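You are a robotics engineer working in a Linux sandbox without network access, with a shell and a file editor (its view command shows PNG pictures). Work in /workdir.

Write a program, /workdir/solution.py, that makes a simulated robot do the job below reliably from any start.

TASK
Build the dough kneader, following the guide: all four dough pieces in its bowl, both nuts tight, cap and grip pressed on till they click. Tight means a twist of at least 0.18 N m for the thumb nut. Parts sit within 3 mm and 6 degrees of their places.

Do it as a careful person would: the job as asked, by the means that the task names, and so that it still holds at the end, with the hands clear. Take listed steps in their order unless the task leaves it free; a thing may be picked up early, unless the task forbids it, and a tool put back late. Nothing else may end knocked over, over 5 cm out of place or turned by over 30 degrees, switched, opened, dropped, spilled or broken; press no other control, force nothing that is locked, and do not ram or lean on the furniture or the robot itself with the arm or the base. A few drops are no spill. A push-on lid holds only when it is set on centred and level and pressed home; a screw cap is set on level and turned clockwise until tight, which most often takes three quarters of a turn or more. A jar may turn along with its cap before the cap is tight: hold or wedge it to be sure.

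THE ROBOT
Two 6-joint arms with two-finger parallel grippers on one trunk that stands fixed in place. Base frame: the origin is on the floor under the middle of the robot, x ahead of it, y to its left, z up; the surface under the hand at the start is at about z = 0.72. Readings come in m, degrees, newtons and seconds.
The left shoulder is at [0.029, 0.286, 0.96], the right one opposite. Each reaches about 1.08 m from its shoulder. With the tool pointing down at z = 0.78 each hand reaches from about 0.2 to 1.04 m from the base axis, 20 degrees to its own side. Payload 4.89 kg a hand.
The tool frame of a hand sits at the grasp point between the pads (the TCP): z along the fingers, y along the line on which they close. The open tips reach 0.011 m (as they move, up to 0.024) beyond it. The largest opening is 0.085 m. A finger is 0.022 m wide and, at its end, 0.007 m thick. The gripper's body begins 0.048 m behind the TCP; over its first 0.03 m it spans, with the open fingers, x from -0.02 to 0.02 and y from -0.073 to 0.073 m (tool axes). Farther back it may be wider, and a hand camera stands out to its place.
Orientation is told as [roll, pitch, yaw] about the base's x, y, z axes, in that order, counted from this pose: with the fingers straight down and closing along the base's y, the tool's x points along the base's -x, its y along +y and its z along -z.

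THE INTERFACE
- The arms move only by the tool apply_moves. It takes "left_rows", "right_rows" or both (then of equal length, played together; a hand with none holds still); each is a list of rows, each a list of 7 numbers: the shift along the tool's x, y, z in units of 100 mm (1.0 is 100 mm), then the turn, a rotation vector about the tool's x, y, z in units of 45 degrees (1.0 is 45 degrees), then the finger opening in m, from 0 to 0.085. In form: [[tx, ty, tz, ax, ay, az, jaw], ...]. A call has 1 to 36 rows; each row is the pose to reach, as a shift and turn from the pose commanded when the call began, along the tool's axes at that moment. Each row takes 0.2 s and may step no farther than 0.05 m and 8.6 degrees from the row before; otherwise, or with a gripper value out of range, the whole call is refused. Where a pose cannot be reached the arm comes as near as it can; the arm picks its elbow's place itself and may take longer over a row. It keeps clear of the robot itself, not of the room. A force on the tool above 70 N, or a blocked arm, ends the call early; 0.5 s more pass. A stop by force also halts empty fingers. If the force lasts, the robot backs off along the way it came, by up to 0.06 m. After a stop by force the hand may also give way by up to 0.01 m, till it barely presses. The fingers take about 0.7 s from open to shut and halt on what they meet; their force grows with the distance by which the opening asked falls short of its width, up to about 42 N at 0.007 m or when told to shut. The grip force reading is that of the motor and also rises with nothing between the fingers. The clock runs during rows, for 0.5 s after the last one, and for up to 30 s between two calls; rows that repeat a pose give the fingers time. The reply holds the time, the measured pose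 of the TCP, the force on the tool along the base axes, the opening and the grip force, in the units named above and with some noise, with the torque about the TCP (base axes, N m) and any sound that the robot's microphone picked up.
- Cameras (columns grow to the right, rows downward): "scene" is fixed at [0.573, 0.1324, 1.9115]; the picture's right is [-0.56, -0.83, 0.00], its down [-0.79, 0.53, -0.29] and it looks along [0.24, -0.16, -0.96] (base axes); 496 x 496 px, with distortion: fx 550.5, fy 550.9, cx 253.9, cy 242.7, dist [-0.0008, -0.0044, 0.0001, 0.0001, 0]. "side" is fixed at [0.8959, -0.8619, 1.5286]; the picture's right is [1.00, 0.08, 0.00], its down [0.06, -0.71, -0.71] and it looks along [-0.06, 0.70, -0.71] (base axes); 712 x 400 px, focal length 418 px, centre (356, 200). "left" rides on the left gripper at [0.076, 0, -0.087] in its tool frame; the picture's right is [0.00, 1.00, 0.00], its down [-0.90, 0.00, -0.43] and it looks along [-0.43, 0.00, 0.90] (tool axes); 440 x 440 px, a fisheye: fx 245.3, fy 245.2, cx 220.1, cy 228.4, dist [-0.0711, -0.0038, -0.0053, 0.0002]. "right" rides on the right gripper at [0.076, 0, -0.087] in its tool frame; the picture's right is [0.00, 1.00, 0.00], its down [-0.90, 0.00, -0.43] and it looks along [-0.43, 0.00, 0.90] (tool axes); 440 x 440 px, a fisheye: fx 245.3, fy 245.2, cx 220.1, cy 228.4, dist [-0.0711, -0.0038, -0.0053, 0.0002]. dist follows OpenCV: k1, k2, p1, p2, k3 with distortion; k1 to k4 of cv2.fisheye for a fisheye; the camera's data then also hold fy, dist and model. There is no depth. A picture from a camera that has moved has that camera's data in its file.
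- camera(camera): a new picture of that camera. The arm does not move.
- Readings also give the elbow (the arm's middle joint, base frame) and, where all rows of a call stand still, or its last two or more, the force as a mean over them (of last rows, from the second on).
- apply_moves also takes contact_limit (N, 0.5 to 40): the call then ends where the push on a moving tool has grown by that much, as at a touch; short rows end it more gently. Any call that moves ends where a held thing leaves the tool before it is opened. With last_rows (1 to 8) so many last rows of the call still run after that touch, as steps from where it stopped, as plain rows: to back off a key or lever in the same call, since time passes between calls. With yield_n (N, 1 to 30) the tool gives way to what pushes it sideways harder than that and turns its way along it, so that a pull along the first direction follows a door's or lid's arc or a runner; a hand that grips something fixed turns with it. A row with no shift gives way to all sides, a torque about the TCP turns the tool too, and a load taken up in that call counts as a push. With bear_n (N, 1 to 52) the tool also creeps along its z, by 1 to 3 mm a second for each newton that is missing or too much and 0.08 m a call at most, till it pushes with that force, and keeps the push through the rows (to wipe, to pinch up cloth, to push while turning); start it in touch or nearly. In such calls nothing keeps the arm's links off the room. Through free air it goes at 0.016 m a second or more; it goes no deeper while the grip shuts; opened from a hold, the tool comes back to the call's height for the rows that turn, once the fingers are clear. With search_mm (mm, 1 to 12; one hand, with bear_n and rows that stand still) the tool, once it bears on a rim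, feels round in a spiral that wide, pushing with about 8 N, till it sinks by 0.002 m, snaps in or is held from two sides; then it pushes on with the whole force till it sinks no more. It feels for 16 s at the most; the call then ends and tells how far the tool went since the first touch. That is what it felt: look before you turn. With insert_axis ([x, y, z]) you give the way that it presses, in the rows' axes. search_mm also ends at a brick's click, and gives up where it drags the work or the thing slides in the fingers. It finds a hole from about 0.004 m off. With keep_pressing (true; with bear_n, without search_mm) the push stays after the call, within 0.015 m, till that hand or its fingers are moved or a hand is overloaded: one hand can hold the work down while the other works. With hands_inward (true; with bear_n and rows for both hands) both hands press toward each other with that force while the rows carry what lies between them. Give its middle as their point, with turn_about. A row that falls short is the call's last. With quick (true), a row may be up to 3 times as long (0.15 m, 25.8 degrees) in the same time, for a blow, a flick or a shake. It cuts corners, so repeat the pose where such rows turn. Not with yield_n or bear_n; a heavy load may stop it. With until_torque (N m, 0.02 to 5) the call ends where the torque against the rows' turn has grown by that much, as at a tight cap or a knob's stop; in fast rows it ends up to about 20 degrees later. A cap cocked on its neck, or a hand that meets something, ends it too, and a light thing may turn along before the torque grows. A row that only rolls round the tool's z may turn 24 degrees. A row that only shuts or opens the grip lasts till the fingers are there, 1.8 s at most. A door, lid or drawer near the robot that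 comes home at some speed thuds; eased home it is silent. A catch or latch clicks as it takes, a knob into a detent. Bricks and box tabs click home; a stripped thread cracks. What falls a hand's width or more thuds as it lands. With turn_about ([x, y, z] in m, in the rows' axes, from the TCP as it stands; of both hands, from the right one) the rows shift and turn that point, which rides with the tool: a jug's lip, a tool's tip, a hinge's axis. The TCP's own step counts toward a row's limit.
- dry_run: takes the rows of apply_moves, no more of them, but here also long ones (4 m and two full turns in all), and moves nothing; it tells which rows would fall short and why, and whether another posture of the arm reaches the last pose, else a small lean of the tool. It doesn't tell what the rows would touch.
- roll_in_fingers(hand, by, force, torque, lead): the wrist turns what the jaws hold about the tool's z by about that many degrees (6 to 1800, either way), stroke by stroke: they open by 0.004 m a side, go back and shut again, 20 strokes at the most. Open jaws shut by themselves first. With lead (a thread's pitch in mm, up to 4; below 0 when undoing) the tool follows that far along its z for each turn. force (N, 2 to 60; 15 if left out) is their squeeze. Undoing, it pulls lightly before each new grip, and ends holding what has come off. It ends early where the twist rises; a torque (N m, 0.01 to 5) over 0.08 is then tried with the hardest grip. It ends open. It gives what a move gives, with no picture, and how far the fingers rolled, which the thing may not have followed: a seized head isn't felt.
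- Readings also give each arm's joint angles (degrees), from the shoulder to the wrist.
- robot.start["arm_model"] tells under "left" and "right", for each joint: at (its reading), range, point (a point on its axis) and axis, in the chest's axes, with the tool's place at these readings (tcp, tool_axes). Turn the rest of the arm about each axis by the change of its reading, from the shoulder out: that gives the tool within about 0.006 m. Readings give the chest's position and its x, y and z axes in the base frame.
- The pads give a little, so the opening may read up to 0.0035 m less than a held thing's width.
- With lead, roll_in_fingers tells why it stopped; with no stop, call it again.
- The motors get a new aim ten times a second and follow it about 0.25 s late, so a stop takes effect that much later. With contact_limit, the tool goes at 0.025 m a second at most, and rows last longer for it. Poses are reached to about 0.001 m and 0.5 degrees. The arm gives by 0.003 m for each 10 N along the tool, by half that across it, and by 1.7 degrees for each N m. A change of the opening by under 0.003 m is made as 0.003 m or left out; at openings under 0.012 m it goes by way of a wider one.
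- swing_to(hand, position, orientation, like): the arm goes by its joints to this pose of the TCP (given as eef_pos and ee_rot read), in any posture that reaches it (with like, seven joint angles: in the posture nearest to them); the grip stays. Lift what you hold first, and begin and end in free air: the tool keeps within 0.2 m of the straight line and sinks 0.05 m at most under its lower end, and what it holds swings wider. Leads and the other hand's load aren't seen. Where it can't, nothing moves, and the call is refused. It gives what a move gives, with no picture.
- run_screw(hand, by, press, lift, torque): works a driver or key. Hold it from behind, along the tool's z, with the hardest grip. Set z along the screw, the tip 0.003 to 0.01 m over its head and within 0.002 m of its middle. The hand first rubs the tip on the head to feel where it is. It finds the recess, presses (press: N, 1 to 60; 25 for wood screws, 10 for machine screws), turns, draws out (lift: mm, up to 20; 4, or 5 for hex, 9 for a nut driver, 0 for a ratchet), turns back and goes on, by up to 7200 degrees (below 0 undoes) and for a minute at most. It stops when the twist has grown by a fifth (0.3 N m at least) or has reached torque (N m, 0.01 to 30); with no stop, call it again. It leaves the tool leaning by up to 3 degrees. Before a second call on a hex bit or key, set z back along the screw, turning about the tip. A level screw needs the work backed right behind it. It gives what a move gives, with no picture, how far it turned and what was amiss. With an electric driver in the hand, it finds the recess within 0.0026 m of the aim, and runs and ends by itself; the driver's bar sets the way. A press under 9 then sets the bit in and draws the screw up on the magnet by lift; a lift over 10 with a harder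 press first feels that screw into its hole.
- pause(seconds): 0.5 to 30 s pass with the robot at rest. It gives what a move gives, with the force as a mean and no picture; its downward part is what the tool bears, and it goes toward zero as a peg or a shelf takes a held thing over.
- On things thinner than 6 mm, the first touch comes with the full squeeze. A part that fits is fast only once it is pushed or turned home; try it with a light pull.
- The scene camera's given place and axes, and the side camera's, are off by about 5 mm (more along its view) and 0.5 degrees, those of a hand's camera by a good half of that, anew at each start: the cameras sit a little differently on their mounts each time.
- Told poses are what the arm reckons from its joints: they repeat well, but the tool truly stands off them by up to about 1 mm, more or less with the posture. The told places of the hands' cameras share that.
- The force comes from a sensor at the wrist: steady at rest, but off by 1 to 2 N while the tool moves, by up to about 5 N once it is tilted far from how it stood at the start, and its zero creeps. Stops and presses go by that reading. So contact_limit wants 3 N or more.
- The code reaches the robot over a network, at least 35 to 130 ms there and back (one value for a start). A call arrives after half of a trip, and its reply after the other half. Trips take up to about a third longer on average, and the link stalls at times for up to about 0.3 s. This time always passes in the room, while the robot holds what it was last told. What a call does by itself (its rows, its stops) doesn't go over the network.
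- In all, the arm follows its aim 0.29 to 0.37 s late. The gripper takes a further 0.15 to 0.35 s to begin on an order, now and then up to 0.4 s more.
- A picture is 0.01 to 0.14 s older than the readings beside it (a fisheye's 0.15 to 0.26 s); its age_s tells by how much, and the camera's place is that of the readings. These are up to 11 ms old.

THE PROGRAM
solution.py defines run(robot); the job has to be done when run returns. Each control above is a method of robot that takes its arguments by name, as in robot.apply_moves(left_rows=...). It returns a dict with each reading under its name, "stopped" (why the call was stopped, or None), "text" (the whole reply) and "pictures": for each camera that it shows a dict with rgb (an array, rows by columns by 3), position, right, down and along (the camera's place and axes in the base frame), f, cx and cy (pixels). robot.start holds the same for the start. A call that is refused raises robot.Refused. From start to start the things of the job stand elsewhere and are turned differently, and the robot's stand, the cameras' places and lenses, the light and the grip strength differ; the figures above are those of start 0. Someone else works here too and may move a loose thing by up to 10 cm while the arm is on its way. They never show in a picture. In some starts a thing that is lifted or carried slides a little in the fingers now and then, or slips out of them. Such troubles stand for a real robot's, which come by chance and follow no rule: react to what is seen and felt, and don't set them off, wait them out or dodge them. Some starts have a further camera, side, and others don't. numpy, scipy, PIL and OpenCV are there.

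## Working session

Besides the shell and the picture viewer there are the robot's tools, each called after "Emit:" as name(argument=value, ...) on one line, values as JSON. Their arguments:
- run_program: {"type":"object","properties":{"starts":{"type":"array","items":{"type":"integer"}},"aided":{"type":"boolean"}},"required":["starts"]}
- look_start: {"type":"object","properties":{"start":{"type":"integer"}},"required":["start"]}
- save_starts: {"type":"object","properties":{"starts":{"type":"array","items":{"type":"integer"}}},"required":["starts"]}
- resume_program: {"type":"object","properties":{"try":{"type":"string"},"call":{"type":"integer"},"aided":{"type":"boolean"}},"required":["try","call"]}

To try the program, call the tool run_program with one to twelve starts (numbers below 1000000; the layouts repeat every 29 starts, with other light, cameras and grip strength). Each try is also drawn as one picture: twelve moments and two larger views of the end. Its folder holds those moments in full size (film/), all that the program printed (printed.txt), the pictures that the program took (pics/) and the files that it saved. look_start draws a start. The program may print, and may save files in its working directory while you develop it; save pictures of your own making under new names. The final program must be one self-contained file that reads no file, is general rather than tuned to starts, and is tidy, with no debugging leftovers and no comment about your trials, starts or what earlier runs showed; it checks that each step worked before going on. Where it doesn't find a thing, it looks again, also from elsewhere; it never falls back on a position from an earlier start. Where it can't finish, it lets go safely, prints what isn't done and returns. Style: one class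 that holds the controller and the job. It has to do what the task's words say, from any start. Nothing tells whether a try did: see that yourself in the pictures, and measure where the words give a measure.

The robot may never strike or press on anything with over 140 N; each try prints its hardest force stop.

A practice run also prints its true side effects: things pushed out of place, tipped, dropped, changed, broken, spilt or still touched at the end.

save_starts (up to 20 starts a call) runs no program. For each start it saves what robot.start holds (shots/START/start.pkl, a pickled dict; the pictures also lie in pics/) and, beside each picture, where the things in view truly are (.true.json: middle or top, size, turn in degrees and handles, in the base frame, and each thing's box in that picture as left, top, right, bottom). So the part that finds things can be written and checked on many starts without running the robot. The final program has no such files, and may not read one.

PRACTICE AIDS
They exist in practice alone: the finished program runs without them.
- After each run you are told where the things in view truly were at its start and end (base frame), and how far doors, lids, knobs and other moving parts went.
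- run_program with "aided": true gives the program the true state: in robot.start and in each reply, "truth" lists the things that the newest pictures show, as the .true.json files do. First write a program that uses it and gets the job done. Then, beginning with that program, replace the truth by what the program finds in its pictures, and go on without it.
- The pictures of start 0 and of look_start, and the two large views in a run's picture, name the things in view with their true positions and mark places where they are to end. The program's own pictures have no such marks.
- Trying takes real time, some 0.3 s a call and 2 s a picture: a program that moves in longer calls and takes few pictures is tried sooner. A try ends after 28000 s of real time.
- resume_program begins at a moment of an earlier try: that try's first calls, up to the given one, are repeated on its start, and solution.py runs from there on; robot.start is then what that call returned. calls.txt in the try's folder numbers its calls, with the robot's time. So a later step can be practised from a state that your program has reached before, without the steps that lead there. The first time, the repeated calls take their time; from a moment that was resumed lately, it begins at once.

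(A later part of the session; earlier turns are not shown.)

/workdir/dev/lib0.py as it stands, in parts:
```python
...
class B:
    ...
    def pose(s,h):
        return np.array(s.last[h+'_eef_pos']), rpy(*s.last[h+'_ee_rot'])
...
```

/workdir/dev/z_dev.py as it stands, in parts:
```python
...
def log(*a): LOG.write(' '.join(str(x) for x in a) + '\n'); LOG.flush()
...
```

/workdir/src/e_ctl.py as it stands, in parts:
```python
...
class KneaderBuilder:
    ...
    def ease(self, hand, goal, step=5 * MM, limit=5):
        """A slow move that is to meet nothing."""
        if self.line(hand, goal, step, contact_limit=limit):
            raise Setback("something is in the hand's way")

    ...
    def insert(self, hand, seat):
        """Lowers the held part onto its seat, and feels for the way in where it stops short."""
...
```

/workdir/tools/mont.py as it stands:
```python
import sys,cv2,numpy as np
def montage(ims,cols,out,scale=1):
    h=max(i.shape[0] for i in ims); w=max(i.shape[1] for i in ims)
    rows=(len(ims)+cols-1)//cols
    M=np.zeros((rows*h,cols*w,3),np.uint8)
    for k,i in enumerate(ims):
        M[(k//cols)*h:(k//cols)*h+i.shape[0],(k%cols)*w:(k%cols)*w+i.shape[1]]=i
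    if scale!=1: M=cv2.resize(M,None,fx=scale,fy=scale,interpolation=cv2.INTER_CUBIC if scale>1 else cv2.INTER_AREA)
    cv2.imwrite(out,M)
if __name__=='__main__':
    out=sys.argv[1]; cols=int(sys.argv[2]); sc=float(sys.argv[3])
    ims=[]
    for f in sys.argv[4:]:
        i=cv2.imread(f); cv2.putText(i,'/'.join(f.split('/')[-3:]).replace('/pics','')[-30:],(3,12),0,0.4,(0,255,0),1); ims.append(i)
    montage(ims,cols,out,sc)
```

Emit:
run_program(starts=[3,0,11,7], aided=true)

```text
start 3: the program ran to its end; ended at 587 s after 258 calls; force stops 0; side effects: none; picture: runs/013_start3/film.png
truly, at the start (base frame, m): kneader base middle [0.822, -0.1, 0.798], turned -90.0 degrees; kneader bowl middle [0.882, 0.155, 0.769], turned -90.0 degrees; dough paddle middle [0.917, -0.325, 0.797], turned -90.0 degrees; dough piece middle [0.728, 0.242, 0.745], turned 50.0 degrees; dough piece middle [0.659, 0.319, 0.745], turned -37.0 degrees; dough piece middle [0.699, 0.142, 0.745], turned 27.0 degrees; dough piece middle [0.61, -0.044, 0.736], turned 161.0 degrees; cross bar middle [0.79, -0.457, 0.735], turned 102.0 degrees; brass bush middle [0.686, -0.515, 0.739], turned -157.0 degrees; crank arm middle [0.687, -0.227, 0.747], turned 125.0 degrees; thumb nut middle [0.984, -0.401, 0.738], turned -169.0 degrees; thumb nut middle [0.962, -0.536, 0.738], turned 15.0 degrees; red cap middle [0.604, -0.583, 0.727], turned -98.0 degrees; wooden grip middle [0.806, 0.305, 0.741], turned 91.0 degrees; orange t-shirt middle [0.843, -0.696, 0.752], its own corners (two of the hem, then the upper outer ends) [[0.764, -0.7, 0.721], [0.836, -0.692, 0.721], [0.892, -0.794, 0.721], [0.788, -0.619, 0.721]], the middle of its top edge [0.927, -0.718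, 0.725], 21% lying open
truly, at the end (base frame, m): kneader base middle [0.822, -0.1, 0.798], turned -90.0 degrees; kneader bowl middle [0.821, -0.099, 0.789], turned -48.0 degrees; dough paddle middle [0.821, -0.099, 0.821], turned -90.0 degrees; dough piece middle [0.728, 0.242, 0.745], turned 50.0 degrees; dough piece middle [0.659, 0.319, 0.745], turned -37.0 degrees; dough piece middle [0.699, 0.142, 0.745], turned 27.0 degrees; dough piece middle [0.848, -0.075, 0.769], turned -169.0 degrees; cross bar middle [0.79, -0.457, 0.735], turned 102.0 degrees; brass bush middle [0.686, -0.515, 0.739], turned -157.0 degrees; crank arm middle [0.687, -0.227, 0.747], turned 125.0 degrees; thumb nut middle [0.984, -0.401, 0.738], turned -169.0 degrees; thumb nut middle [0.962, -0.536, 0.738], turned 15.0 degrees; red cap middle [0.604, -0.583, 0.727], turned -98.0 degrees; wooden grip middle [0.8, 0.305, 0.741], turned 170.0 degrees; napkin middle [0.611, 0.489, 0.72], its own corners [[0.478, 0.625, 0.721], [0.474, 0.365, 0.721], [0.737, 0.358, 0.721], [0.741, 0.618, 0.722]], 100% lying open; kitchen scale tare button middle [0.225, -0.689, 0.779], slid to -0.0 (shut 0.0, open 0.002)
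truly, parts that move: kitchen scale tare button slides from 0 (shut) to 2 (open) mm: -0 at the start, -0 to -0 on the way, -0 at the end
Not done: dough, bar, nut, bush, crank, cap, grip (the dough is not to be found).

start 0: the program ran to its end; ended at 261 s after 87 calls; force stops 0; side effects: kn bowl is still touched; picture: runs/013_start0/film.png
truly, at the start (base frame, m): kneader base middle [0.747, -0.055, 0.796], turned -19.0 degrees; kneader bowl middle [0.969, 0.199, 0.769], turned -100.0 degrees; dough paddle middle [1.017, -0.275, 0.797], turned -90.0 degrees; dough piece middle [0.739, 0.224, 0.739], turned 81.0 degrees; dough piece middle [0.761, 0.337, 0.745], turned 176.0 degrees; dough piece middle [0.822, 0.196, 0.745], turned 50.0 degrees; dough piece middle [0.83, 0.124, 0.745], turned 120.0 degrees; cross bar middle [0.922, -0.34, 0.735], turned -90.0 degrees; brass bush middle [0.731, -0.482, 0.73], turned -12.0 degrees; crank arm middle [0.843, -0.263, 0.747], turned -120.0 degrees; thumb nut middle [1.061, -0.375, 0.738], turned 101.0 degrees; thumb nut middle [1.067, -0.483, 0.738], turned 68.0 degrees; red cap middle [0.817, -0.387, 0.736], turned -35.0 degrees; wooden grip middle [0.88, 0.381, 0.741], turned 93.0 degrees
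truly, at the end (base frame, m): kneader base middle [0.745, -0.054, 0.795], turned -19.0 degrees; kneader bowl middle [0.747, -0.053, 0.793], turned -167.0 degrees; dough paddle middle [1.017, -0.275, 0.797], turned -90.0 degrees; dough piece middle [0.739, 0.224, 0.739], turned 81.0 degrees; dough piece middle [0.761, 0.337, 0.745], turned 176.0 degrees; dough piece middle [0.822, 0.196, 0.745], turned 50.0 degrees; dough piece middle [0.83, 0.124, 0.745], turned 120.0 degrees; cross bar middle [0.922, -0.34, 0.735], turned -90.0 degrees; brass bush middle [0.731, -0.482, 0.73], turned -12.0 degrees; crank arm middle [0.843, -0.262, 0.747], turned -120.0 degrees; thumb nut middle [1.061, -0.375, 0.738], turned 101.0 degrees; thumb nut middle [1.067, -0.483, 0.738], turned 68.0 degrees; red cap middle [0.817, -0.387, 0.736], turned -35.0 degrees; wooden grip middle [0.875, 0.381, 0.741], turned 169.0 degrees; grey work board middle [0.922, -0.05, 0.724], turned -90.0 degrees; kitchen scale tare button middle [0.325, -0.639, 0.779], slid to -0.0 (shut 0.0, open 0.002)
truly, parts that move: kitchen scale tare button slides from 0 (shut) to 2 (open) mm: -0 at the start, -0 to -0 on the way, -0 at the end
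~~~~~~~^^^^^^^^^^^^^^^^^^^^
  File "solution.py", line 1697, in persist
    return super().persist(logged, *arguments)
           ~~~~~~~~~~~~~~~^^^^^^^^^^^^^^^^^^^^
  File "solution.py", line 1570, in persist
    self.recover()
    ~~~~~~~~~~~~^^
  File "solution.py", line 1473, in recover
    tools = self.tool_for(goals)
  File "solution.py", line 1372, in tool_for
    return pose @ inverse(self.in_hand)
           ~~~~~^~~~~~~~~~~~~~~~~~~~~~~
ValueError: matmul: Input operand 1 has a mismatch in its core dimension 0, with gufunc signature (n?,k),(k,m?)->(n?,m?) (size 4 is different from 0)

start 11: the program ran to its end; ended at 741 s after 320 calls; force stops 0; side effects: none; picture: runs/013_start11/film.png
truly, at the start (base frame, m): kneader base middle [0.822, -0.05, 0.798], turned -90.0 degrees; kneader bowl middle [0.882, 0.205, 0.769], turned -90.0 degrees; dough paddle middle [0.917, -0.275, 0.797], turned -90.0 degrees; dough piece middle [0.675, 0.366, 0.745], turned 36.0 degrees; dough piece middle [0.596, 0.296, 0.735], turned 61.0 degrees; dough piece middle [0.668, 0.155, 0.745], turned -151.0 degrees; dough piece middle [0.699, -0.061, 0.745], turned 45.0 degrees; cross bar middle [0.822, -0.34, 0.735], turned -90.0 degrees; brass bush middle [0.735, -0.504, 0.734], turned -159.0 degrees; crank arm middle [0.658, -0.203, 0.747], turned -30.0 degrees; thumb nut middle [0.969, -0.393, 0.738], turned 80.0 degrees; thumb nut middle [0.917, -0.45, 0.738], turned -90.0 degrees; red cap middle [0.685, -0.413, 0.736], turned 103.0 degrees; wooden grip middle [0.765, 0.449, 0.732], turned 113.0 degrees
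truly, at the end (base frame, m): kneader base middle [0.808, -0.05, 0.798], turned -90.0 degrees; kneader bowl middle [0.809, -0.049, 0.789], turned -126.0 degrees; dough paddle middle [0.809, -0.049, 0.821], turned -90.0 degrees; dough piece middle [0.675, 0.366, 0.745], turned 37.0 degrees; dough piece middle [0.596, 0.296, 0.735], turned 61.0 degrees; dough piece middle [0.781, -0.021, 0.769], turned -180.0 degrees; dough piece middle [0.565, -0.444, 0.736], turned 15.0 degrees; cross bar middle [0.822, -0.34, 0.735], turned -90.0 degrees; brass bush middle [0.735, -0.504, 0.734], turned -159.0 degrees; crank arm middle [0.658, -0.203, 0.747], turned -30.0 degrees; thumb nut middle [0.969, -0.393, 0.738], turned 80.0 degrees; thumb nut middle [0.917, -0.45, 0.738], turned -90.0 degrees; red cap middle [0.685, -0.413, 0.736], turned 103.0 degrees; wooden grip middle [0.765, 0.449, 0.732], turned 113.0 degrees; napkin middle [0.611, 0.539, 0.72], its own corners [[0.478, 0.675, 0.721], [0.474, 0.415, 0.721], [0.737, 0.408, 0.721], [0.741, 0.668, 0.722]], 100% lying open; kitchen scale tare button middle [0.225, -0.639, 0.779], slid to -0.0 (shut 0.0, open 0.002)
truly, parts that move: kitchen scale tare button slides from 0 (shut) to 2 (open) mm: -0 at the start, -0 to -0 on the way, -0 at the end
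Not done: dough, bar, nut, bush, crank, cap, grip (the dough is not to be found).

start 7: the program ran to its end; ended at 665 s after 275 calls; force stops 0; side effects: none; picture: runs/013_start7/film.png
truly, at the start (base frame, m): kneader base middle [0.801, -0.165, 0.798], turned -6.0 degrees; kneader bowl middle [0.882, 0.105, 0.769], turned -90.0 degrees; dough paddle middle [0.917, -0.375, 0.797], turned -90.0 degrees; dough piece middle [0.568, 0.146, 0.736], turned 8.0 degrees; dough piece middle [0.639, 0.253, 0.739], turned -133.0 degrees; dough piece middle [0.644, 0.103, 0.74], turned 112.0 degrees; dough piece middle [0.598, 0.001, 0.736], turned -172.0 degrees; cross bar middle [0.791, -0.503, 0.735], turned -96.0 degrees; brass bush middle [0.67, -0.637, 0.73], turned -1.0 degrees; crank arm middle [0.61, -0.357, 0.738], turned 87.0 degrees; thumb nut middle [1.005, -0.478, 0.729], turned 76.0 degrees; thumb nut middle [0.93, -0.58, 0.738], turned -13.0 degrees; red cap middle [0.708, -0.643, 0.727], turned 137.0 degrees; wooden grip middle [0.85, 0.271, 0.741], turned -157.0 degrees
truly, at the end (base frame, m): kneader base middle [0.801, -0.165, 0.798], turned -6.0 degrees; kneader bowl middle [0.801, -0.164, 0.789], turned -70.0 degrees; dough paddle middle [0.801, -0.165, 0.821], turned 1.0 degrees; dough piece middle [0.568, 0.146, 0.736], turned 8.0 degrees; dough piece middle [0.639, 0.253, 0.739], turned -134.0 degrees; dough piece middle [0.776, -0.141, 0.773], turned 68.0 degrees; dough piece middle [0.598, 0.001, 0.736], turned -172.0 degrees; cross bar middle [0.791, -0.503, 0.735], turned -96.0 degrees; brass bush middle [0.67, -0.637, 0.73], turned -1.0 degrees; crank arm middle [0.61, -0.357, 0.738], turned 87.0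 degrees; thumb nut middle [1.005, -0.478, 0.729], turned 76.0 degrees; thumb nut middle [0.93, -0.58, 0.738], turned -13.0 degrees; red cap middle [0.708, -0.643, 0.727], turned 137.0 degrees; wooden grip middle [0.847, 0.276, 0.741], turned 124.0 degrees; napkin middle [0.611, 0.439, 0.72], its own corners [[0.478, 0.575, 0.721], [0.474, 0.315, 0.721], [0.737, 0.308, 0.721], [0.741, 0.568, 0.722]], 100% lying open; kitchen scale tare button middle [0.225, -0.739, 0.779], slid to -0.0 (shut 0.0, open 0.002)
truly, parts that move: kitchen scale tare button slides from 0 (shut) to 2 (open) mm: -0 at the start, -0 to -0 on the way, -0 at the end
Not done: dough, bar, nut, bush, crank, cap, grip (the dough is not to be found).
```

```bash
cd /workdir; sed -e 's/contact_limit/cl/' runs/013_start3/log.txt | cut -c1-230 | head -120
```

```text
   high views till # 50
  found base 0.53 [822.5 -100.4 798.7] 0
  found bowl 0.56 [881.9 154.9 769.1] 0
  found bar 0.72 [791.2 -457.7 735.6] 2
  found paddle 0.60 [918.3 -325.2 797.6] 0
  found dough 0.79 [611.0 -44.2 733.8] 3
  found dough 0.75 [658.5 318.6 742.8] 2
  found dough 0.69 [727.7 241.6 742.5] 0
  found dough 0.64 [698.6 141.8 743.3] 1
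  found crank 0.65 [688.4 -227.2 747.7] 3
  found nut 0.70 [963.4 -536.6 738.5] 1
  found nut 0.65 [985.2 -401.6 738.7] 0
  found bush 0.72 [687.5 -515.9 739.7] 1
  found cap 0.69 [605.6 -584.1 727.6] 1
  found grip 0.57 [805.3 304.7 741.8] 87
== set_up_base  call 50 t 106 cpu 47 pics 20
   views till # 56
  inspect right base  True 0.61 at [822.5 -100.9 798.4] lean 0.5 yaw 90 | minus truth [0.5 -0.9 0.4] tilt 0 yaw -90.0
== advance bowl call 56 t 149 cpu 48 pics 23
   views till # 64
  inspect left bowl  True 0.50 at [882.0 154.9 768.4] lean 0.6 yaw 2 | minus truth [-0.0 -0.1 -0.6] tilt 0 yaw -90.0
   views till # 70
  > follow_assembly left
     fit follow_assembly base match 0.59 score 1976 moved [-2.3 0.9 -0.5] local [0.9 2.3 -0.5] rot [0.  0.1 0.1]
  > pick left bowl
  > glance left bowl
   # 72 camera
     fit glance bowl match 0.48 score 300 moved [-0.2 -0.3 0.0] local [-0.3 -0.3 0.0] rot [-0.  -0.  -2.2]
   # 73 183s left=5 cl=5 [901.4 244.7 840.4] [-15.3, -0.6, -12.4] F [-0.2, -0.6, 0.6] T [0.12, -0.03, 0.01] w 15.9 f 0.1  
   # 74 186s left=11 cl=5 [899.3 234.3 803.3] [-15.8, -0.6, -12.4] F [0.0, -0.1, 0.2] T [0.05, 0.0, 0.01] w 15.9 f 0.1  
   # 75 187s left=4 cl=3 [899.3 233.3 801.6] [-15.8, -0.6, -12.9] F [-0.1, -0.4, 0.6] T [0.09, -0.02, 0.02] w 15.9 f 0.0  
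     TRUTH moved grip [-6.0 0.0 0.0] to [800.0 305.0 741.0] 170.0 85
   # 76 189s left=4 [899.3 233.3 801.9] [-15.4, -0.4, -12.8] F [0.2, 0.0, 1.8] T [0.07, 0.16, 0.03] w 4.3 f 38.7  
   # 77 191s left=5 cl=20 [898.9 233.4 816.4] [-15.5, -0.6, -12.9] F [-0.2, -0.5, -2.9] T [0.25, -0.08, -0.02] w 4.3 f 39.0  
  > insert left
  > check_hold left
   # 80 camera
     fit check_hold bowl match 0.43 score 217 moved [-0.9 -1.8 -3.9] local [-1.9 -0.6 -3.9] rot [-0. -0.  0.]
     held at [819.8 -101.6 865.3] lean 0.6 yaw 45 | minus truth [0.8 -2.6 -2.7] tilt 0 yaw -48.0
   # 81 201s left=13 cl=5 [780.7 -28.8 843.7] [-16.3, -0.3, 29.9] F [0.1, -0.5, -2.2] T [0.28, 0.13, 0.01] w 4.3 f 38.8  
   # 82 202s left=4 cl=5 [780.7 -27.5 836.5] [-15.9, -0.3, 29.4] F [-0.1, -0.5, -2.2] T [0.26, 0.13, 0.02] w 4.3 f 38.5  
   # 83 205s left=11 cl=4 [781.1 -28.9 823.5] [-16.7, -0.5, 29.9] F [1.8, -2.2, 0.0] T [0.06, 0.05, 0.02] w 4.3 f 38.7  
  > let_go left
   # 84 207s left=4 [780.5 -28.4 822.3] [-16.0, -0.3, 29.9] F [-0.1, -0.3, 0.3] T [0.07, -0.01, -0.01] w 15.9 f 0.0  
   # 85 209s left=7 [775.7 -19.8 855.9] [-16.0, -0.3, 29.9] F [0.0, -0.2, -0.5] T [0.04, 0.0, -0.02] w 15.9 f 0.1  
== advance bowl call 85 t 209 cpu 50 pics 31
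   views till # 91
  > follow_assembly left
     fit follow_assembly base match 0.45 score 912 moved [0.4 0.4 0.4] local [0.4 -0.4 0.4] rot [ 0.1 -0.  -0.1]
     fit follow_assembly bowl match 0.51 score 924 moved [-0.4 0.9 -0.4] local [0.3 0.9 -0.4] rot [ 0.3  0.1 -0. ]
  inspect left bowl placed True 0.51 at [820.9 -99.5 787.9] lean 0.5 yaw 45 | minus truth [-0.1 -0.5 -1.1] tilt 0 yaw -48.0
  in_place bowl True [ 0.3 -1.3  0.2] fast False
== advance paddle call 91 t 217 cpu 51 pics 34
   views till # 98
  inspect right paddle  True 0.52 at [918.5 -325.4 797.2] lean 0.1 yaw 90 | minus truth [1.5 -0.4 0.2] tilt 0 yaw -90.0
   views till # 104
  > follow_assembly right
     fit follow_assembly base match 0.50 score 789 moved [2.3 -1.0 0.3] local [-1.0 -2.3 0.2] rot [0.1 0.  0.1]
     fit follow_assembly bowl match 0.58 score 1031 moved [-0.6 0.7 0.7] local [0.1 0.9 0.7] rot [ 0.6 -0.3 -0. ]
  > pick right paddle
  > glance right paddle
   # 106 camera
     fit glance paddle match 0.61 score 233 moved [-0.3 -0.1 0.0] local [-0.1 0.3 0.0] rot [-0.  -0.   0.1]
   # 107 256s right=5 cl=5 [918.4 -325.2 897.4] [0.0, -0.2, -0.1] F [0.5, -0.2, 0.1] T [0.04, 0.08, 0.01] w 25.9 f 0.0  
   # 108 260s right=17 cl=5 [918.3 -325.6 837.0] [0.0, -0.2, -0.1] F [0.2, 0.1, 0.1] T [-0.03, 0.04, 0.01] w 25.9 f 0.0  
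   # 109 261s right=3 cl=3 [918.3 -325.4 834.9] [0.0, 0.3, 0.4] F [0.0, 0.0, 0.1] T [0.0, 0.02, 0.0] w 25.9 f 0.0  
   # 110 263s right=4 [918.3 -325.4 834.8] [0.0, 0.3, 0.4] F [0.2, 0.0, 0.1] T [-0.01, 0.03, 0.02] w 14.0 f 41.6  
   # 111 265s right=5 cl=20 [918.5 -325.4 850.5] [0.0, 0.3, 0.4] F [0.2, 0.1, -0.9] T [-0.01, 0.04, -0.01] w 14.0 f 41.9  
  > insert right
  > check_hold right
   # 113 camera
     fit check_hold paddle match 0.60 score 262 moved [-0.7 -0.0 0.6] local [-0.0 0.7 0.6] rot [-0.5 -0.  -0. ]
     held at [822.1 -98.7 908.3] lean 0.6 yaw 90 | minus truth [2.1 0.3 0.3] tilt 0 yaw -90.0
   # 114 273s right=14 cl=5 [822.1 -99.4 884.3] [-0.1, 0.3, 0.4] F [0.0, -0.1, -0.5] T [0.03, 0.02, 0.01] w 14.0 f 41.4  
   # 115 275s right=3 cl=5 [821.8 -99.6 879.3] [-0.1, -0.2, 0.3] F [0.0, -0.3, -0.2] T [0.04, 0.0, 0.01] w 14.0 f 41.8  
   # 116 279s right=17 cl=4 [822.1 -99.5 859.3] [0.2, 0.2, 0.3] F [0.3, -0.2, 0.4] T [0.04, 0.0, 0.01] w 14.0 f 42.4 STOP stopped in row 17 (right hand): the force on the tool changed by as much as was asked; the commanded pose no
  > let_go right
   # 117 281s right=4 [822.1 -99.5 859.3] [0.2, 0.2, 0.3] F [0.2, 0.0, 0.4] T [0.01, 0.04, 0.01] w 26.5 f 0.0  
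   # 118 283s right=6 [822.0 -99.2 893.8] [0.2, 0.2, 0.3] F [-0.1, -0.1, -0.4] T [0.02, -0.02, -0.03] w 26.5 f 0.2  
== advance paddle call 118 t 283 cpu 53 pics 42
   views till # 124
  > follow_assembly right
     fit follow_assembly base match 0.48 score 831 moved [0.1 0.4 0.4] local [0.4 -0.1 0.4] rot [ 0.1 -0.  -0. ]
     fit follow_assembly bowl match 0.54 score 1066 moved [-0.3 -0.2 0.3] local [-0.3 0.1 0.3] rot [-0.3 -0.5 -0. ]
     fit follow_assembly paddle match 0.55 score 539 moved [-0.5 -0.1 -0.5] local [-0.1 0.5 -0.5] rot [-0.   0.4  0.1]
  inspect right paddle placed True 0.55 at [821.9 -99.1 821.4] lean 0.3 yaw 90 | minus truth [0.9 -0.1 0.4] tilt 0 yaw -90.0
  in_place paddle True [ 0.6 -0.2  0.3] fast False
== advance dough call 124 t 296 cpu 54 pics 45
   views till # 130
  inspect right dough  True 0.65 at [611.9 -43.4 735.6] lean 0.0 yaw -12 | minus truth [1.9 0.6 -0.4] tilt 0 yaw 161.0
  > pick right dough
  > glance right dough
   # 132 camera
     fit glance dough match 0.74 score 86 moved [-1.2 -0.7 0.0] local [-1.0 -1.0 0.0] rot [0.  0.  0.4]
   # 133 312s right=5 cl=5 [611.8 -43.3 782.8] [0.1, 0.4, 18.3] F [-0.2, -0.4, 0.4] T [0.06, -0.01, 0.0] w 50.0 f 0.1  
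   # 134 314s right=10 cl=5 [611.7 -43.5 748.7] [-0.1, 0.0, 17.8] F [0.3, -0.1, 0.0] T [0.01, 0.06, 0.01] w 50.0 f 0.1  
   # 135 316s right=4 cl=3 [612.3 -42.7 747.1] [0.3, -0.1, 18.2] F [0.0, -0.2, 0.1] T [0.02, 0.0, 0.0] w 50.0 f 0.0  
   # 136 318s right=4 [612.3 -42.7 747.3] [0.3, -0.1, 18.2] F [-0.1, -0.2, 0.5] T [0.05, -0.01, 0.01] w 38.3 f 0.7  
   # 137 320s right=4 [612.2 -42.8 747.6] [0.2, -0.1, 18.2] F [-0.4, -0.4, 2.7] T [0.02, 0.01, -0.01] w 35.1 f 4.1  
   # 138 321s right=5 cl=20 [611.9 -43.0 761.8] [0.3, -0.1, 18.2] F [0.2, -0.2, -1.0] T [0.02, 0.04, -0.02] w 35.1 f 4.0  
  > set_down right
  > check_hold right
   # 140 camera
     fit check_hold dough match 0.62 score 47 moved [-1.7 -1.7 0.8] local [-2.1 -1.2 0.7] rot [ 5.2 -9.  -0. ]
     held at [848.9 -73.3 926.0] lean 10.2 yaw 14 | minus truth [-0.1 -1.3 0.0] tilt 0 yaw -172.0
   # 141 331s right=22 cl=5 [853.8 -67.2 835.1] [0.1, 10.0, 45.2] F [0.1, -0.8, 0.0] T [0.12, 0.03, -0.01] w 35.1 f 3.9  
   # 142 333s right=7 cl=4 [854.7 -68.0 820.1] [0.4, 10.3, 45.2] F [0.2, -0.7, 0.2] T [0.14, 0.03, -0.01] w 35.1 f 4.2  
   # 143 335s right=6 cl=3 [853.7 -67.8 815.1] [0.2, 10.5, 44.8] F [0.0, -0.9, -0.1] T [0.15, 0.01, -0.02] w 35.1 f 3.6  
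  > let_go right
   # 144 337s right=4 [853.7 -67.8 815.1] [0.2, 10.5, 44.8] F [-0.2, -0.9, 0.3] T [0.15, -0.01, -0.02] w 50.5 f 0.1  
   # 145 339s right=6 [856.3 -63.6 849.3] [0.0, 10.2, 44.8] F [-0.1, -0.8, -0.6] T [0.12, 0.01, -0.03] w 50.5 f 0.0  
== advance dough call 145 t 339 cpu 56 pics 50
   views till # 151
  > follow_assembly right
     fit follow_assembly base match 0.40 score 675 moved [0.2 -0.2 -0.0] local [-0.2 -0.2 -0.0] rot [-0.  0.  0.]
     fit follow_assembly bowl match 0.54 score 1250 moved [-0.3 0.3 -0.1] local [-0.0 0.5 -0.1] rot [-0.3  0.7  0. ]
     fit follow_assembly paddle match 0.54 score 564 moved [-0.2 -0.0 -0.1] local [-0.0 0.2 -0.1] rot [-0.   0.1  0.1]
  inspect right dough placed False 0.65 at [850.3 -71.4 804.6] lean 0.2 yaw 15 | minus truth [2.3 3.6 35.6] tilt 0 yaw -169.0
   high views till # 159
   high views till # 208
```

```bash
cd /workdir && cat > tools/lg.sh <<'EOF'
#!/bin/bash
# lg.sh run from to  : compact log
sed -e 's/contact_limit/cl/' -e 's/stopped in row \([0-9]*\) ([a-z]* hand): the force on the tool changed.*/touch r\1/' -e 's/; the commanded pose.*one//' -e 's/follow_assembly/fa/' -e 's/right/R/g' -e 's/left/L/g' -e 's/ T \[[^]]*\]//' /workdir/runs/$1/log.txt | cut -c1-210 | awk -v a="$2" -v b="$3" 'BEGIN{on=(a=="")} a!="" && $0 ~ a {on=1} on && b!="" && $0 ~ b && seen {exit} on{print; seen=1}'
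EOF
chmod +x tools/lg.sh; tools/lg.sh 013_start0 "== set_up" Traceback; tools/lg.sh 013_start11 "== set_up" "== advance bowl"
```

```text
== set_up_base  call 50 t 107 cpu 46 pics 20
   views till # 56
  inspect R base  True 0.59 at [745.5 -54.1 795.6] lean 3.1 yaw 161 | minus truth [-1.5 0.9 -0.4] tilt 3 yaw -19.0
== advance bowl call 56 t 149 cpu 47 pics 23
   views till # 64
  inspect L bowl  True 0.47 at [970.1 199.0 768.3] lean 0.5 yaw -0 | minus truth [1.1 0.0 -0.7] tilt 0 yaw -100.0
   views till # 70
  > fa L
     fit fa base match 0.50 score 1361 moved [1.4 -0.8 -0.6] local [-1.6 0.3 -0.7] rot [ 0.1 -0.  -0. ]
  > pick L bowl
  > glance L bowl
   # 72 camera
     fit glance bowl match 0.56 score 405 moved [-0.0 -0.2 0.0] local [-0.0 -0.2 0.0] rot [0. 0. 2.]
   # 73 187s L=6 cl=5 [945.6 288.1 840.2] [-15.9, -0.6, 14.7] F [-1.5, 1.3, -0.9] w 16.0 f 0.2  
   # 74 190s L=11 cl=5 [949.3 277.3 802.1] [-15.9, -0.5, 14.7] F [-1.0, 1.1, -0.5] w 16.0 f 0.1  
   # 75 191s L=3 cl=3 [949.4 277.4 800.9] [-15.9, -0.5, 14.7] F [-1.3, 0.9, -0.7] w 16.0 f 0.2  
     TRUTH moved grip [-5.0 0.0 0.0] to [875.0 381.0 741.0] 169.0 84
   # 76 193s L=4 [949.5 277.5 801.0] [-15.9, -0.5, 14.8] F [0.2, 1.3, 0.1] w 3.9 f 38.8  
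   # 77 195s L=5 cl=20 [948.5 277.3 815.7] [-15.7, -0.5, 14.7] F [-1.0, 1.2, -3.7] w 3.9 f 38.3  
  > insert L
  > check_hold L
   # 80 camera
     fit check_hold bowl match 0.39 score 173 moved [-0.9 0.5 -1.6] local [-0.9 -0.7 -1.6] rot [-0.1  0.4 -0.1]
     held at [746.1 -55.1 865.7] lean 3.3 yaw -64 | minus truth [0.1 -2.1 -0.3] tilt 4 yaw -165.0
   # 81 205s L=14 cl=5 [806.1 -2.2 839.8] [-13.5, -1.8, -49.1] F [-0.6, 0.8, -2.7] w 3.1 f 37.9  
   # 82 206s L=3 cl=5 [806.3 -2.1 833.4] [-13.8, -2.0, -49.5] F [-0.6, 1.3, -3.0] w 3.1 f 37.9  
   # 83 208s L=11 cl=4 [807.1 -2.4 827.9] [-13.9, -2.0, -49.5] F [-1.3, 1.2, -1.4] w 3.1 f 37.7 STOP touch r7
   # 84 226s L=12 bear_n=8 search_mm=4 [805.0 -2.3 827.6] [-13.7, -2.7, -49.0] F [6.9, 2.8, 6.0] w 3.1 f 37.4  the L tool went since the first touch: [-0.0023, 0.0005, -0.0003]
   # 85 242s L=12 bear_n=8 search_mm=4 [811.2 -3.6 826.3] [-14.8, -1.8, -53.1] F [-3.8, 0.7, 4.4] w 3.1 f 37.8  the L tool went since the first touch: [0.0064, -0.0013, -0.0013]
   # 86 259s L=12 bear_n=8 search_mm=4 [808.8 -0.4 826.6] [-14.5, -2.2, -51.5] F [-3.6, -1.4, 4.7] w 3.1 f 37.6  the L tool went since the first touch: [-0.0024, 0.003, 0.0005]
   # 87 261s L=5 cl=15 [806.5 -1.5 835.2] [-12.9, -2.0, -49.8] F [-0.9, 0.7, -3.4] w 3.1 f 37.0  
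  SETBACK the bowl does not go onto its seat
== set_up_base  call 50 t 109 cpu 47 pics 20
   views till # 56
  inspect R base  True 0.58 at [820.5 -49.8 798.1] lean 0.5 yaw 90 | minus truth [-1.5 0.2 0.1] tilt 0 yaw -90.0
   views till # 62
  inspect R dough  False 0.72 at [698.0 -60.7 743.3] lean 0.1 yaw -0 | minus truth [-10.0 29.3 -1.7] tilt 0 yaw 45.0
   high views till # 71
   views till # 77
  inspect R dough  True 0.64 at [706.4 -89.2 744.7] lean 0.0 yaw 3 | minus truth [-1.6 0.8 -0.3] tilt 0 yaw 45.0
  > pick R dough
  > glance R dough
   # 79 camera
     fit glance dough match 0.75 score 89 moved [-0.3 -0.4 0.0] local [-0.3 -0.4 0.0] rot [ 0.  -0.  -0.1]
   # 80 200s R=5 cl=5 [706.5 -89.1 792.7] [0.2, 0.0, 18.6] F [0.1, 0.3, 0.3] w 50.5 f 0.0  
   # 81 202s R=10 cl=5 [706.6 -89.2 758.1] [-0.1, -0.2, 18.2] F [-0.1, 0.4, 0.5] w 50.5 f 0.0  
   # 82 204s R=4 cl=3 [706.5 -89.1 754.9] [-0.1, -0.2, 18.2] F [-0.4, 0.7, 0.0] w 50.5 f 0.0  
   # 83 206s R=4 [705.9 -89.7 755.1] [-0.3, 0.1, 17.8] F [0.4, 0.1, 0.1] w 38.4 f 0.5  
   # 84 208s R=4 [705.9 -89.7 755.5] [-0.3, 0.1, 17.8] F [-0.1, 0.0, 0.9] w 35.7 f 3.0  
   # 85 210s R=4 [705.9 -89.8 755.7] [-0.4, 0.1, 17.8] F [-0.1, 0.1, 1.0] w 33.5 f 5.6  
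   # 86 212s R=5 cl=20 [705.7 -89.6 770.8] [-0.3, 0.1, 17.8] F [0.3, 0.0, -0.4] w 33.5 f 5.6  
  > set_down R
  > check_hold R
   # 88 camera
     fit check_hold dough match 0.51 score 31 moved [-4.7 1.0 5.0] local [-4.6 -1.2 5.0] rot [-0.1  0.6 -0. ]
     held at [555.6 -442.7 759.7] lean 0.7 yaw -27 | minus truth [-5.4 1.3 4.7] tilt 0 yaw 15.0
   # 89 217s R=2 cl=5 [563.9 -444.4 763.6] [-0.2, -0.5, -12.2] F [-0.2, 0.0, 0.1] w 33.5 f 5.2  
   # 90 220s R=7 cl=4 [563.4 -443.6 746.6] [-0.2, -0.5, -12.2] F [-0.1, 0.5, 0.4] w 33.5 f 5.4  
   # 91 221s R=5 cl=3 [563.5 -443.5 746.5] [-0.6, -0.3, -12.2] F [0.0, 0.0, 0.7] w 33.5 f 5.2 STOP touch r3
  > let_go R
   # 92 223s R=4 [563.5 -443.5 746.5] [-0.6, -0.3, -12.2] F [-0.1, 0.3, 0.8] w 49.9 f 0.1  
   # 93 225s R=7 [563.6 -443.5 781.0] [-0.6, -0.3, -12.2] F [-0.5, 0.3, 0.5] w 49.9 f 0.1  
  > pull_base R base
  > glance R base
   # 96 camera
     fit glance base match 0.41 score 316 moved [-0.5 -0.2 0.0] local [-0.2 0.5 0.0] rot [ 0.  -0.   0.1]
   # 97 233s R=3 cl=5 [773.7 -49.7 786.0] [0.2, -0.7, -0.1] F [0.2, 0.3, 0.4] w 0.0 f 26.3  
   # 98 235s R=7 cl=5 [773.9 -49.4 775.0] [0.2, -0.7, -0.1] F [0.3, 0.1, 0.8] w 0.0 f 26.5  
     TRUTH moved base [-14.0 -1.0 0.0] to [808.0 -51.0 798.0] -90.0 0
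   # 99 238s R=11 cl=40 [740.4 -49.9 781.2] [0.1, -1.1, -0.2] F [6.7, -0.4, 11.8] w 0.0 f 26.6  
   # 100 240s R=5 [747.1 -49.0 781.1] [0.1, 0.0, -0.1] F [-9.0, -0.2, 15.5] w 0.0 f 26.2  
== set_up_base  call 100 t 240 cpu 52 pics 36
   views till # 106
  inspect R base  True 0.56 at [806.8 -50.4 797.9] lean 0.7 yaw 90 | minus truth [-1.2 0.6 -0.1] tilt 0 yaw -90.0
```

```bash
cd /workdir && for s in 11 7; do tools/lg.sh 013_start$s "== advance bowl" | grep -v "^   # .*cl=5" | grep -v "fit fa" | head -62 | grep -v -E "views till|^  > (fa|glance|let_go)|camera"; done; ls runs/013_start0/pics | tail -5
```

```text
== advance bowl call 106 t 254 cpu 53 pics 39
  inspect L bowl  True 0.63 at [882.0 205.2 768.9] lean 0.3 yaw 6 | minus truth [0.0 0.2 -0.1] tilt 0 yaw -90.0
  > pick L bowl
     fit glance bowl match 0.55 score 392 moved [-0.3 -0.6 0.0] local [-0.3 -0.6 0.0] rot [-0.  -0.  -0.4]
   # 125 298s L=4 cl=3 [873.9 286.3 801.8] [-15.8, -0.2, 5.7] F [0.4, -0.7, 1.2] w 16.1 f 0.0  
   # 126 300s L=4 [874.0 286.2 802.1] [-15.8, -0.1, 5.8] F [1.7, 0.0, 4.1] w 4.3 f 30.2  
   # 127 301s L=5 cl=20 [874.0 285.8 816.5] [-15.5, -0.2, 5.7] F [0.4, -0.9, -2.1] w 4.3 f 29.9  
  > insert L
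  > check_hold L
     fit check_hold bowl match 0.43 score 221 moved [-1.1 -1.4 -6.1] local [-0.3 -1.7 -6.1] rot [ 0.  -0.5  0.2]
     held at [806.1 -51.1 863.0] lean 1.3 yaw -30 | minus truth [-0.9 -2.1 -1.0] tilt 1 yaw -127.0
   # 132 314s L=12 cl=4 [849.3 20.7 827.2] [-16.3, 0.5, -29.3] F [0.0, -1.7, -1.5] w 4.0 f 29.8 STOP touch r12
   # 133 316s L=4 [849.4 20.6 827.5] [-16.1, 0.5, -29.3] F [-0.6, -1.0, 0.2] w 16.1 f 0.1  
   # 134 318s L=6 [854.4 28.6 859.9] [-16.1, 0.5, -29.3] F [-0.6, -1.0, -0.2] w 16.1 f 0.1  
== advance bowl call 134 t 318 cpu 55 pics 47
  inspect L bowl placed True 0.60 at [809.2 -49.2 788.2] lean 0.2 yaw -28 | minus truth [0.2 -0.2 -0.8] tilt 0 yaw -126.0
  in_place bowl True [ 1.5 -0.5  0.2] fast False
== advance paddle call 140 t 330 cpu 56 pics 50
  inspect R paddle  True 0.54 at [915.8 -274.6 797.5] lean 0.1 yaw 90 | minus truth [-1.2 0.4 0.5] tilt 0 yaw -90.0
  > pick R paddle
     fit glance paddle match 0.57 score 219 moved [-0.2 0.3 0.0] local [0.3 0.2 -0.0] rot [-0.  0.  0.]
   # 159 378s R=3 cl=3 [915.9 -274.3 836.0] [0.0, 0.4, 15.3] F [0.0, 0.9, 1.1] w 26.0 f 0.0  
   # 160 380s R=4 [916.0 -274.3 836.1] [0.0, 0.4, 15.2] F [0.3, 0.8, 1.3] w 13.9 f 32.7  
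   # 161 382s R=5 cl=20 [915.7 -274.4 850.7] [0.0, 0.4, 15.2] F [0.2, 0.5, -0.7] w 13.9 f 32.2  
  > insert R
  > check_hold R
     fit check_hold paddle match 0.49 score 194 moved [-0.3 -0.1 -0.2] local [-0.1 0.3 -0.2] rot [-0.8 -0.2 -0. ]
     held at [808.0 -49.5 888.3] lean 0.4 yaw 90 | minus truth [-1.0 -0.5 0.3] tilt 1 yaw -90.0
   # 166 394s R=17 cl=4 [808.6 -48.7 859.9] [-0.2, 0.3, 15.2] F [-0.4, 1.2, 1.1] w 13.9 f 32.0 STOP touch r17
   # 167 396s R=4 [808.6 -48.7 860.0] [-0.2, 0.3, 15.2] F [0.3, 1.2, 0.5] w 25.7 f 0.1  
   # 168 398s R=6 [808.3 -48.9 894.5] [-0.2, 0.3, 15.2] F [0.0, 0.6, 0.3] w 25.7 f 0.1  
== advance paddle call 168 t 398 cpu 58 pics 58
  inspect R paddle placed True 0.52 at [808.3 -48.7 821.1] lean 0.3 yaw 90 | minus truth [-0.7 0.3 0.1] tilt 0 yaw -90.0
  in_place paddle True [ 0.6 -0.1  0.2] fast False
== advance dough call 174 t 411 cpu 59 pics 61
  inspect L dough  True 0.57 at [667.8 155.8 743.9] lean 0.0 yaw 1 | minus truth [-0.2 0.8 -1.1] tilt 0 yaw -151.0
  > pick L dough
     fit glance dough match 0.65 score 71 moved [-0.4 -0.4 0.0] local [-0.4 -0.3 0.0] rot [ 0.  -0.  -0.4]
   # 193 453s L=3 cl=3 [668.2 156.2 754.9] [0.1, -0.2, -14.2] F [-0.1, -0.6, 0.7] w 49.9 f 0.0  
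== advance bowl call 56 t 150 cpu 50 pics 23
  inspect L bowl  True 0.55 at [881.3 103.9 768.9] lean 0.6 yaw -1 | minus truth [-0.7 -1.1 -0.1] tilt 0 yaw -90.0
  > pick L bowl
     fit glance bowl match 0.43 score 236 moved [-0.6 -0.6 0.0] local [-0.6 -0.6 0.0] rot [0.  0.  0.1]
   # 76 191s L=4 cl=3 [903.3 181.4 801.6] [-15.8, -0.6, -15.9] F [-0.1, 0.9, 1.7] w 16.0 f 0.0  
     TRUTH moved grip [-3.0 5.0 0.0] to [847.0 276.0 741.0] 124.0 85
   # 77 193s L=4 [903.4 181.5 801.5] [-15.9, -0.5, -15.8] F [0.5, 0.9, 1.7] w 4.8 f 30.9  
   # 78 195s L=5 cl=20 [903.7 181.3 816.4] [-15.8, -0.6, -15.9] F [-0.3, 0.6, -1.5] w 4.8 f 30.4  
  > insert L
  > check_hold L
     fit check_hold bowl match 0.44 score 230 moved [-0.6 -0.4 -1.7] local [-0.7 -0.3 -1.7] rot [-0.1 -0.5  0.1]
     held at [797.5 -165.1 868.7] lean 0.3 yaw 9 | minus truth [0.5 -2.1 1.7] tilt 1 yaw -80.0
   # 83 207s L=11 cl=4 [807.9 -84.8 821.8] [-16.4, -0.2, -5.4] F [-0.2, 0.4, 0.1] w 4.8 f 30.6 STOP touch r11
   # 84 209s L=4 [807.9 -84.8 821.8] [-16.4, -0.2, -5.4] F [-0.6, 0.6, 1.8] w 16.0 f 0.0  
   # 85 211s L=6 [808.6 -75.1 854.9] [-16.4, -0.2, -5.4] F [0.0, 0.5, 1.2] w 16.0 f 0.1  
== advance bowl call 85 t 211 cpu 52 pics 31
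  inspect L bowl placed True 0.53 at [799.9 -164.9 788.6] lean 0.9 yaw 6 | minus truth [-0.1 -0.9 -0.4] tilt 0 yaw -80.0
  in_place bowl True [ 0.7 -0.9  0.7] fast False
== advance paddle call 91 t 219 cpu 53 pics 34
  inspect R paddle  True 0.52 at [918.3 -374.3 797.7] lean 0.4 yaw 90 | minus truth [1.3 0.7 0.7] tilt 0 yaw -90.0
  > pick R paddle
     fit glance paddle match 0.54 score 194 moved [0.1 0.1 0.0] local [0.1 -0.1 0.0] rot [-0.  -0.   0.3]
   # 110 262s R=4 cl=3 [919.2 -374.4 836.4] [0.0, 0.0, -45.0] F [0.0, 0.5, 0.4] w 26.0 f 0.0  
   # 111 264s R=4 [919.2 -374.4 836.1] [-0.5, 0.1, -45.0] F [0.6, -0.3, 0.4] w 13.7 f 32.4  
   # 112 266s R=5 cl=20 [919.4 -374.5 851.2] [-0.5, 0.1, -45.0] F [0.5, 0.2, -0.1] w 13.7 f 32.9  
  > insert R
  > check_hold R
     fit check_hold paddle match 0.45 score 137 moved [-0.1 -0.0 3.6] local [0.1 0.1 3.6] rot [-0.  0.  0.]
     held at [801.3 -163.0 911.9] lean 0.3 yaw 174 | minus truth [0.3 -1.0 3.9] tilt 1 yaw -5.0
   # 117 280s R=16 cl=4 [802.4 -163.0 859.8] [-0.5, 0.2, 40.1] F [-0.5, 0.3, 0.3] w 13.7 f 33.1 STOP touch r14
   # 118 297s R=12 bear_n=8 search_mm=4 [802.7 -162.7 859.5] [-0.8, 0.4, 40.7] F [0.1, -1.0, 7.7] w 14.0 f 32.8  the R tool went since the first touch: [0.0002, 0.0004, -0.0003]
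   # 119 314s R=12 bear_n=8 search_mm=4 [802.7 -162.7 859.2] [-0.5, 0.1, 38.7] F [-0.1, -1.0, 7.9] w 14.0 f 32.9  the R tool went since the first touch: [-0.0001, 0.0001, -0.0004]
   # 120 331s R=12 bear_n=8 search_mm=4 [802.4 -163.0 858.7] [-0.8, 0.3, 38.5] F [1.8, -3.0, 7.2] w 14.0 f 33.2  the R tool went since the first touch: [-0.0004, -0.0003, -0.0005]
   # 121 332s R=3 [802.0 -161.9 858.8] [-0.6, 0.4, 39.5] F [0.5, -1.4, 4.4] w 14.0 f 32.8  
   # 122 334s R=4 [801.9 -161.9 858.8] [-0.6, 0.4, 39.6] F [0.2, 0.5, 0.3] w 25.5 f 0.0  
   # 123 336s R=7 [801.0 -161.3 891.5] [-0.6, 0.4, 39.6] F [0.4, 0.3, 0.3] w 25.5 f 0.2  
== advance paddle call 123 t 336 cpu 55 pics 42
  inspect R paddle placed True 0.50 at [801.5 -163.1 821.2] lean 0.3 yaw 178 | minus truth [1.5 0.9 0.2] tilt 0 yaw -2.0
  in_place paddle True [ 0.5 -0.7  3.7] fast False
== advance dough call 129 t 348 cpu 56 pics 45
  inspect L dough  True 0.53 at [643.6 102.5 738.7] lean 0.0 yaw -1 | minus truth [0.6 -0.5 -1.3] tilt 26 yaw 112.0
089_left.png
092_left.json
092_left.png
101_left.json
101_left.png
```

```bash
cd /workdir && ls runs/013_start0/pics | tr '\n' ' ' | cut -c1-900; echo; cat runs/013_start0/pics/101_left.json; echo; grep -c camera runs/013_start0/calls.txt; grep camera runs/013_start0/calls.txt | tail -3; ls runs/013_start0
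```

```text
000_left.json 000_left.png 000_right.json 000_right.png 000_scene.json 000_scene.png 000_side.json 000_side.png 004_left.json 004_left.png 008_left.json 008_left.png 010_left.json 010_left.png 013_left.json 013_left.png 015_left.json 015_left.png 018_left.json 018_left.png 020_left.json 020_left.png 024_left.json 024_left.png 031_right.json 031_right.png 035_right.json 035_right.png 038_right.json 038_right.png 040_right.json 040_right.png 043_right.json 043_right.png 045_right.json 045_right.png 048_right.json 048_right.png 052_right.json 052_right.png 056_right.json 056_right.png 060_right.json 060_right.png 063_right.json 063_right.png 065_right.json 065_right.png 068_right.json 068_right.png 070_right.json 070_right.png 073_right.json 073_right.png 078_left.json 078_left.png 080_left.json 080_left.png 082_left.json 082_left.png 085_left.json 085_left.png 087_left.json 087_left.png 08

{"position": [0.7694, 0.0715, 0.9834], "right": [0.7408, 0.6287, -0.2366], "down": [0.6563, -0.6026, 0.4538], "along": [0.1426, -0.4915, -0.8591], "f": 245.3, "cx": 220.1, "cy": 228.4, "fy": 245.2, "dist": [-0.0711, -0.0038, -0.0053, 0.0002], "model": "fisheye", "age_s": 0.201}
31
70 179.4 s camera
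72 184.6 s camera
80 201.2 s camera
calls.txt
film
film.png
log.txt
pics
printed.txt
solution.py
state
states.pkl
```

```bash
cd /workdir && cat > tools/pic.py <<'EOF'
import sys,glob,cv2
sys.path.insert(0,'/workdir/tools')
from mont import montage
def picfile(run,call):
    calls=[int(l.split()[0]) for l in open(f'/workdir/runs/{run}/calls.txt') if l.split()[-1]=='camera']
    files=sorted((f for f in glob.glob(f'/workdir/runs/{run}/pics/*.png') if not f.split('/')[-1].startswith('000')),key=lambda f:int(f.split('/')[-1].split('_')[0]))
    calls=calls[-len(files):]
    k=max(i for i,c in enumerate(calls) if c<=call)
    return files[k],calls[k]
if __name__=='__main__':
    ims=[]
    for a in sys.argv[3:]:
        run,cs=a.split(':')
        for c in cs.split(','):
            f,c=picfile(run,int(c)); i=cv2.imread(f); cv2.putText(i,f'{run} #{c}',(3,14),0,0.5,(0,255,0),1); ims.append(i)
    montage(ims,int(sys.argv[1]),'/workdir/v/a.png',float(sys.argv[2]))
EOF
python tools/pic.py 4 0.9 013_start3:80,113,140,147,149,151 013_start11:129 013_start0:80
```

```text
(no output)
```

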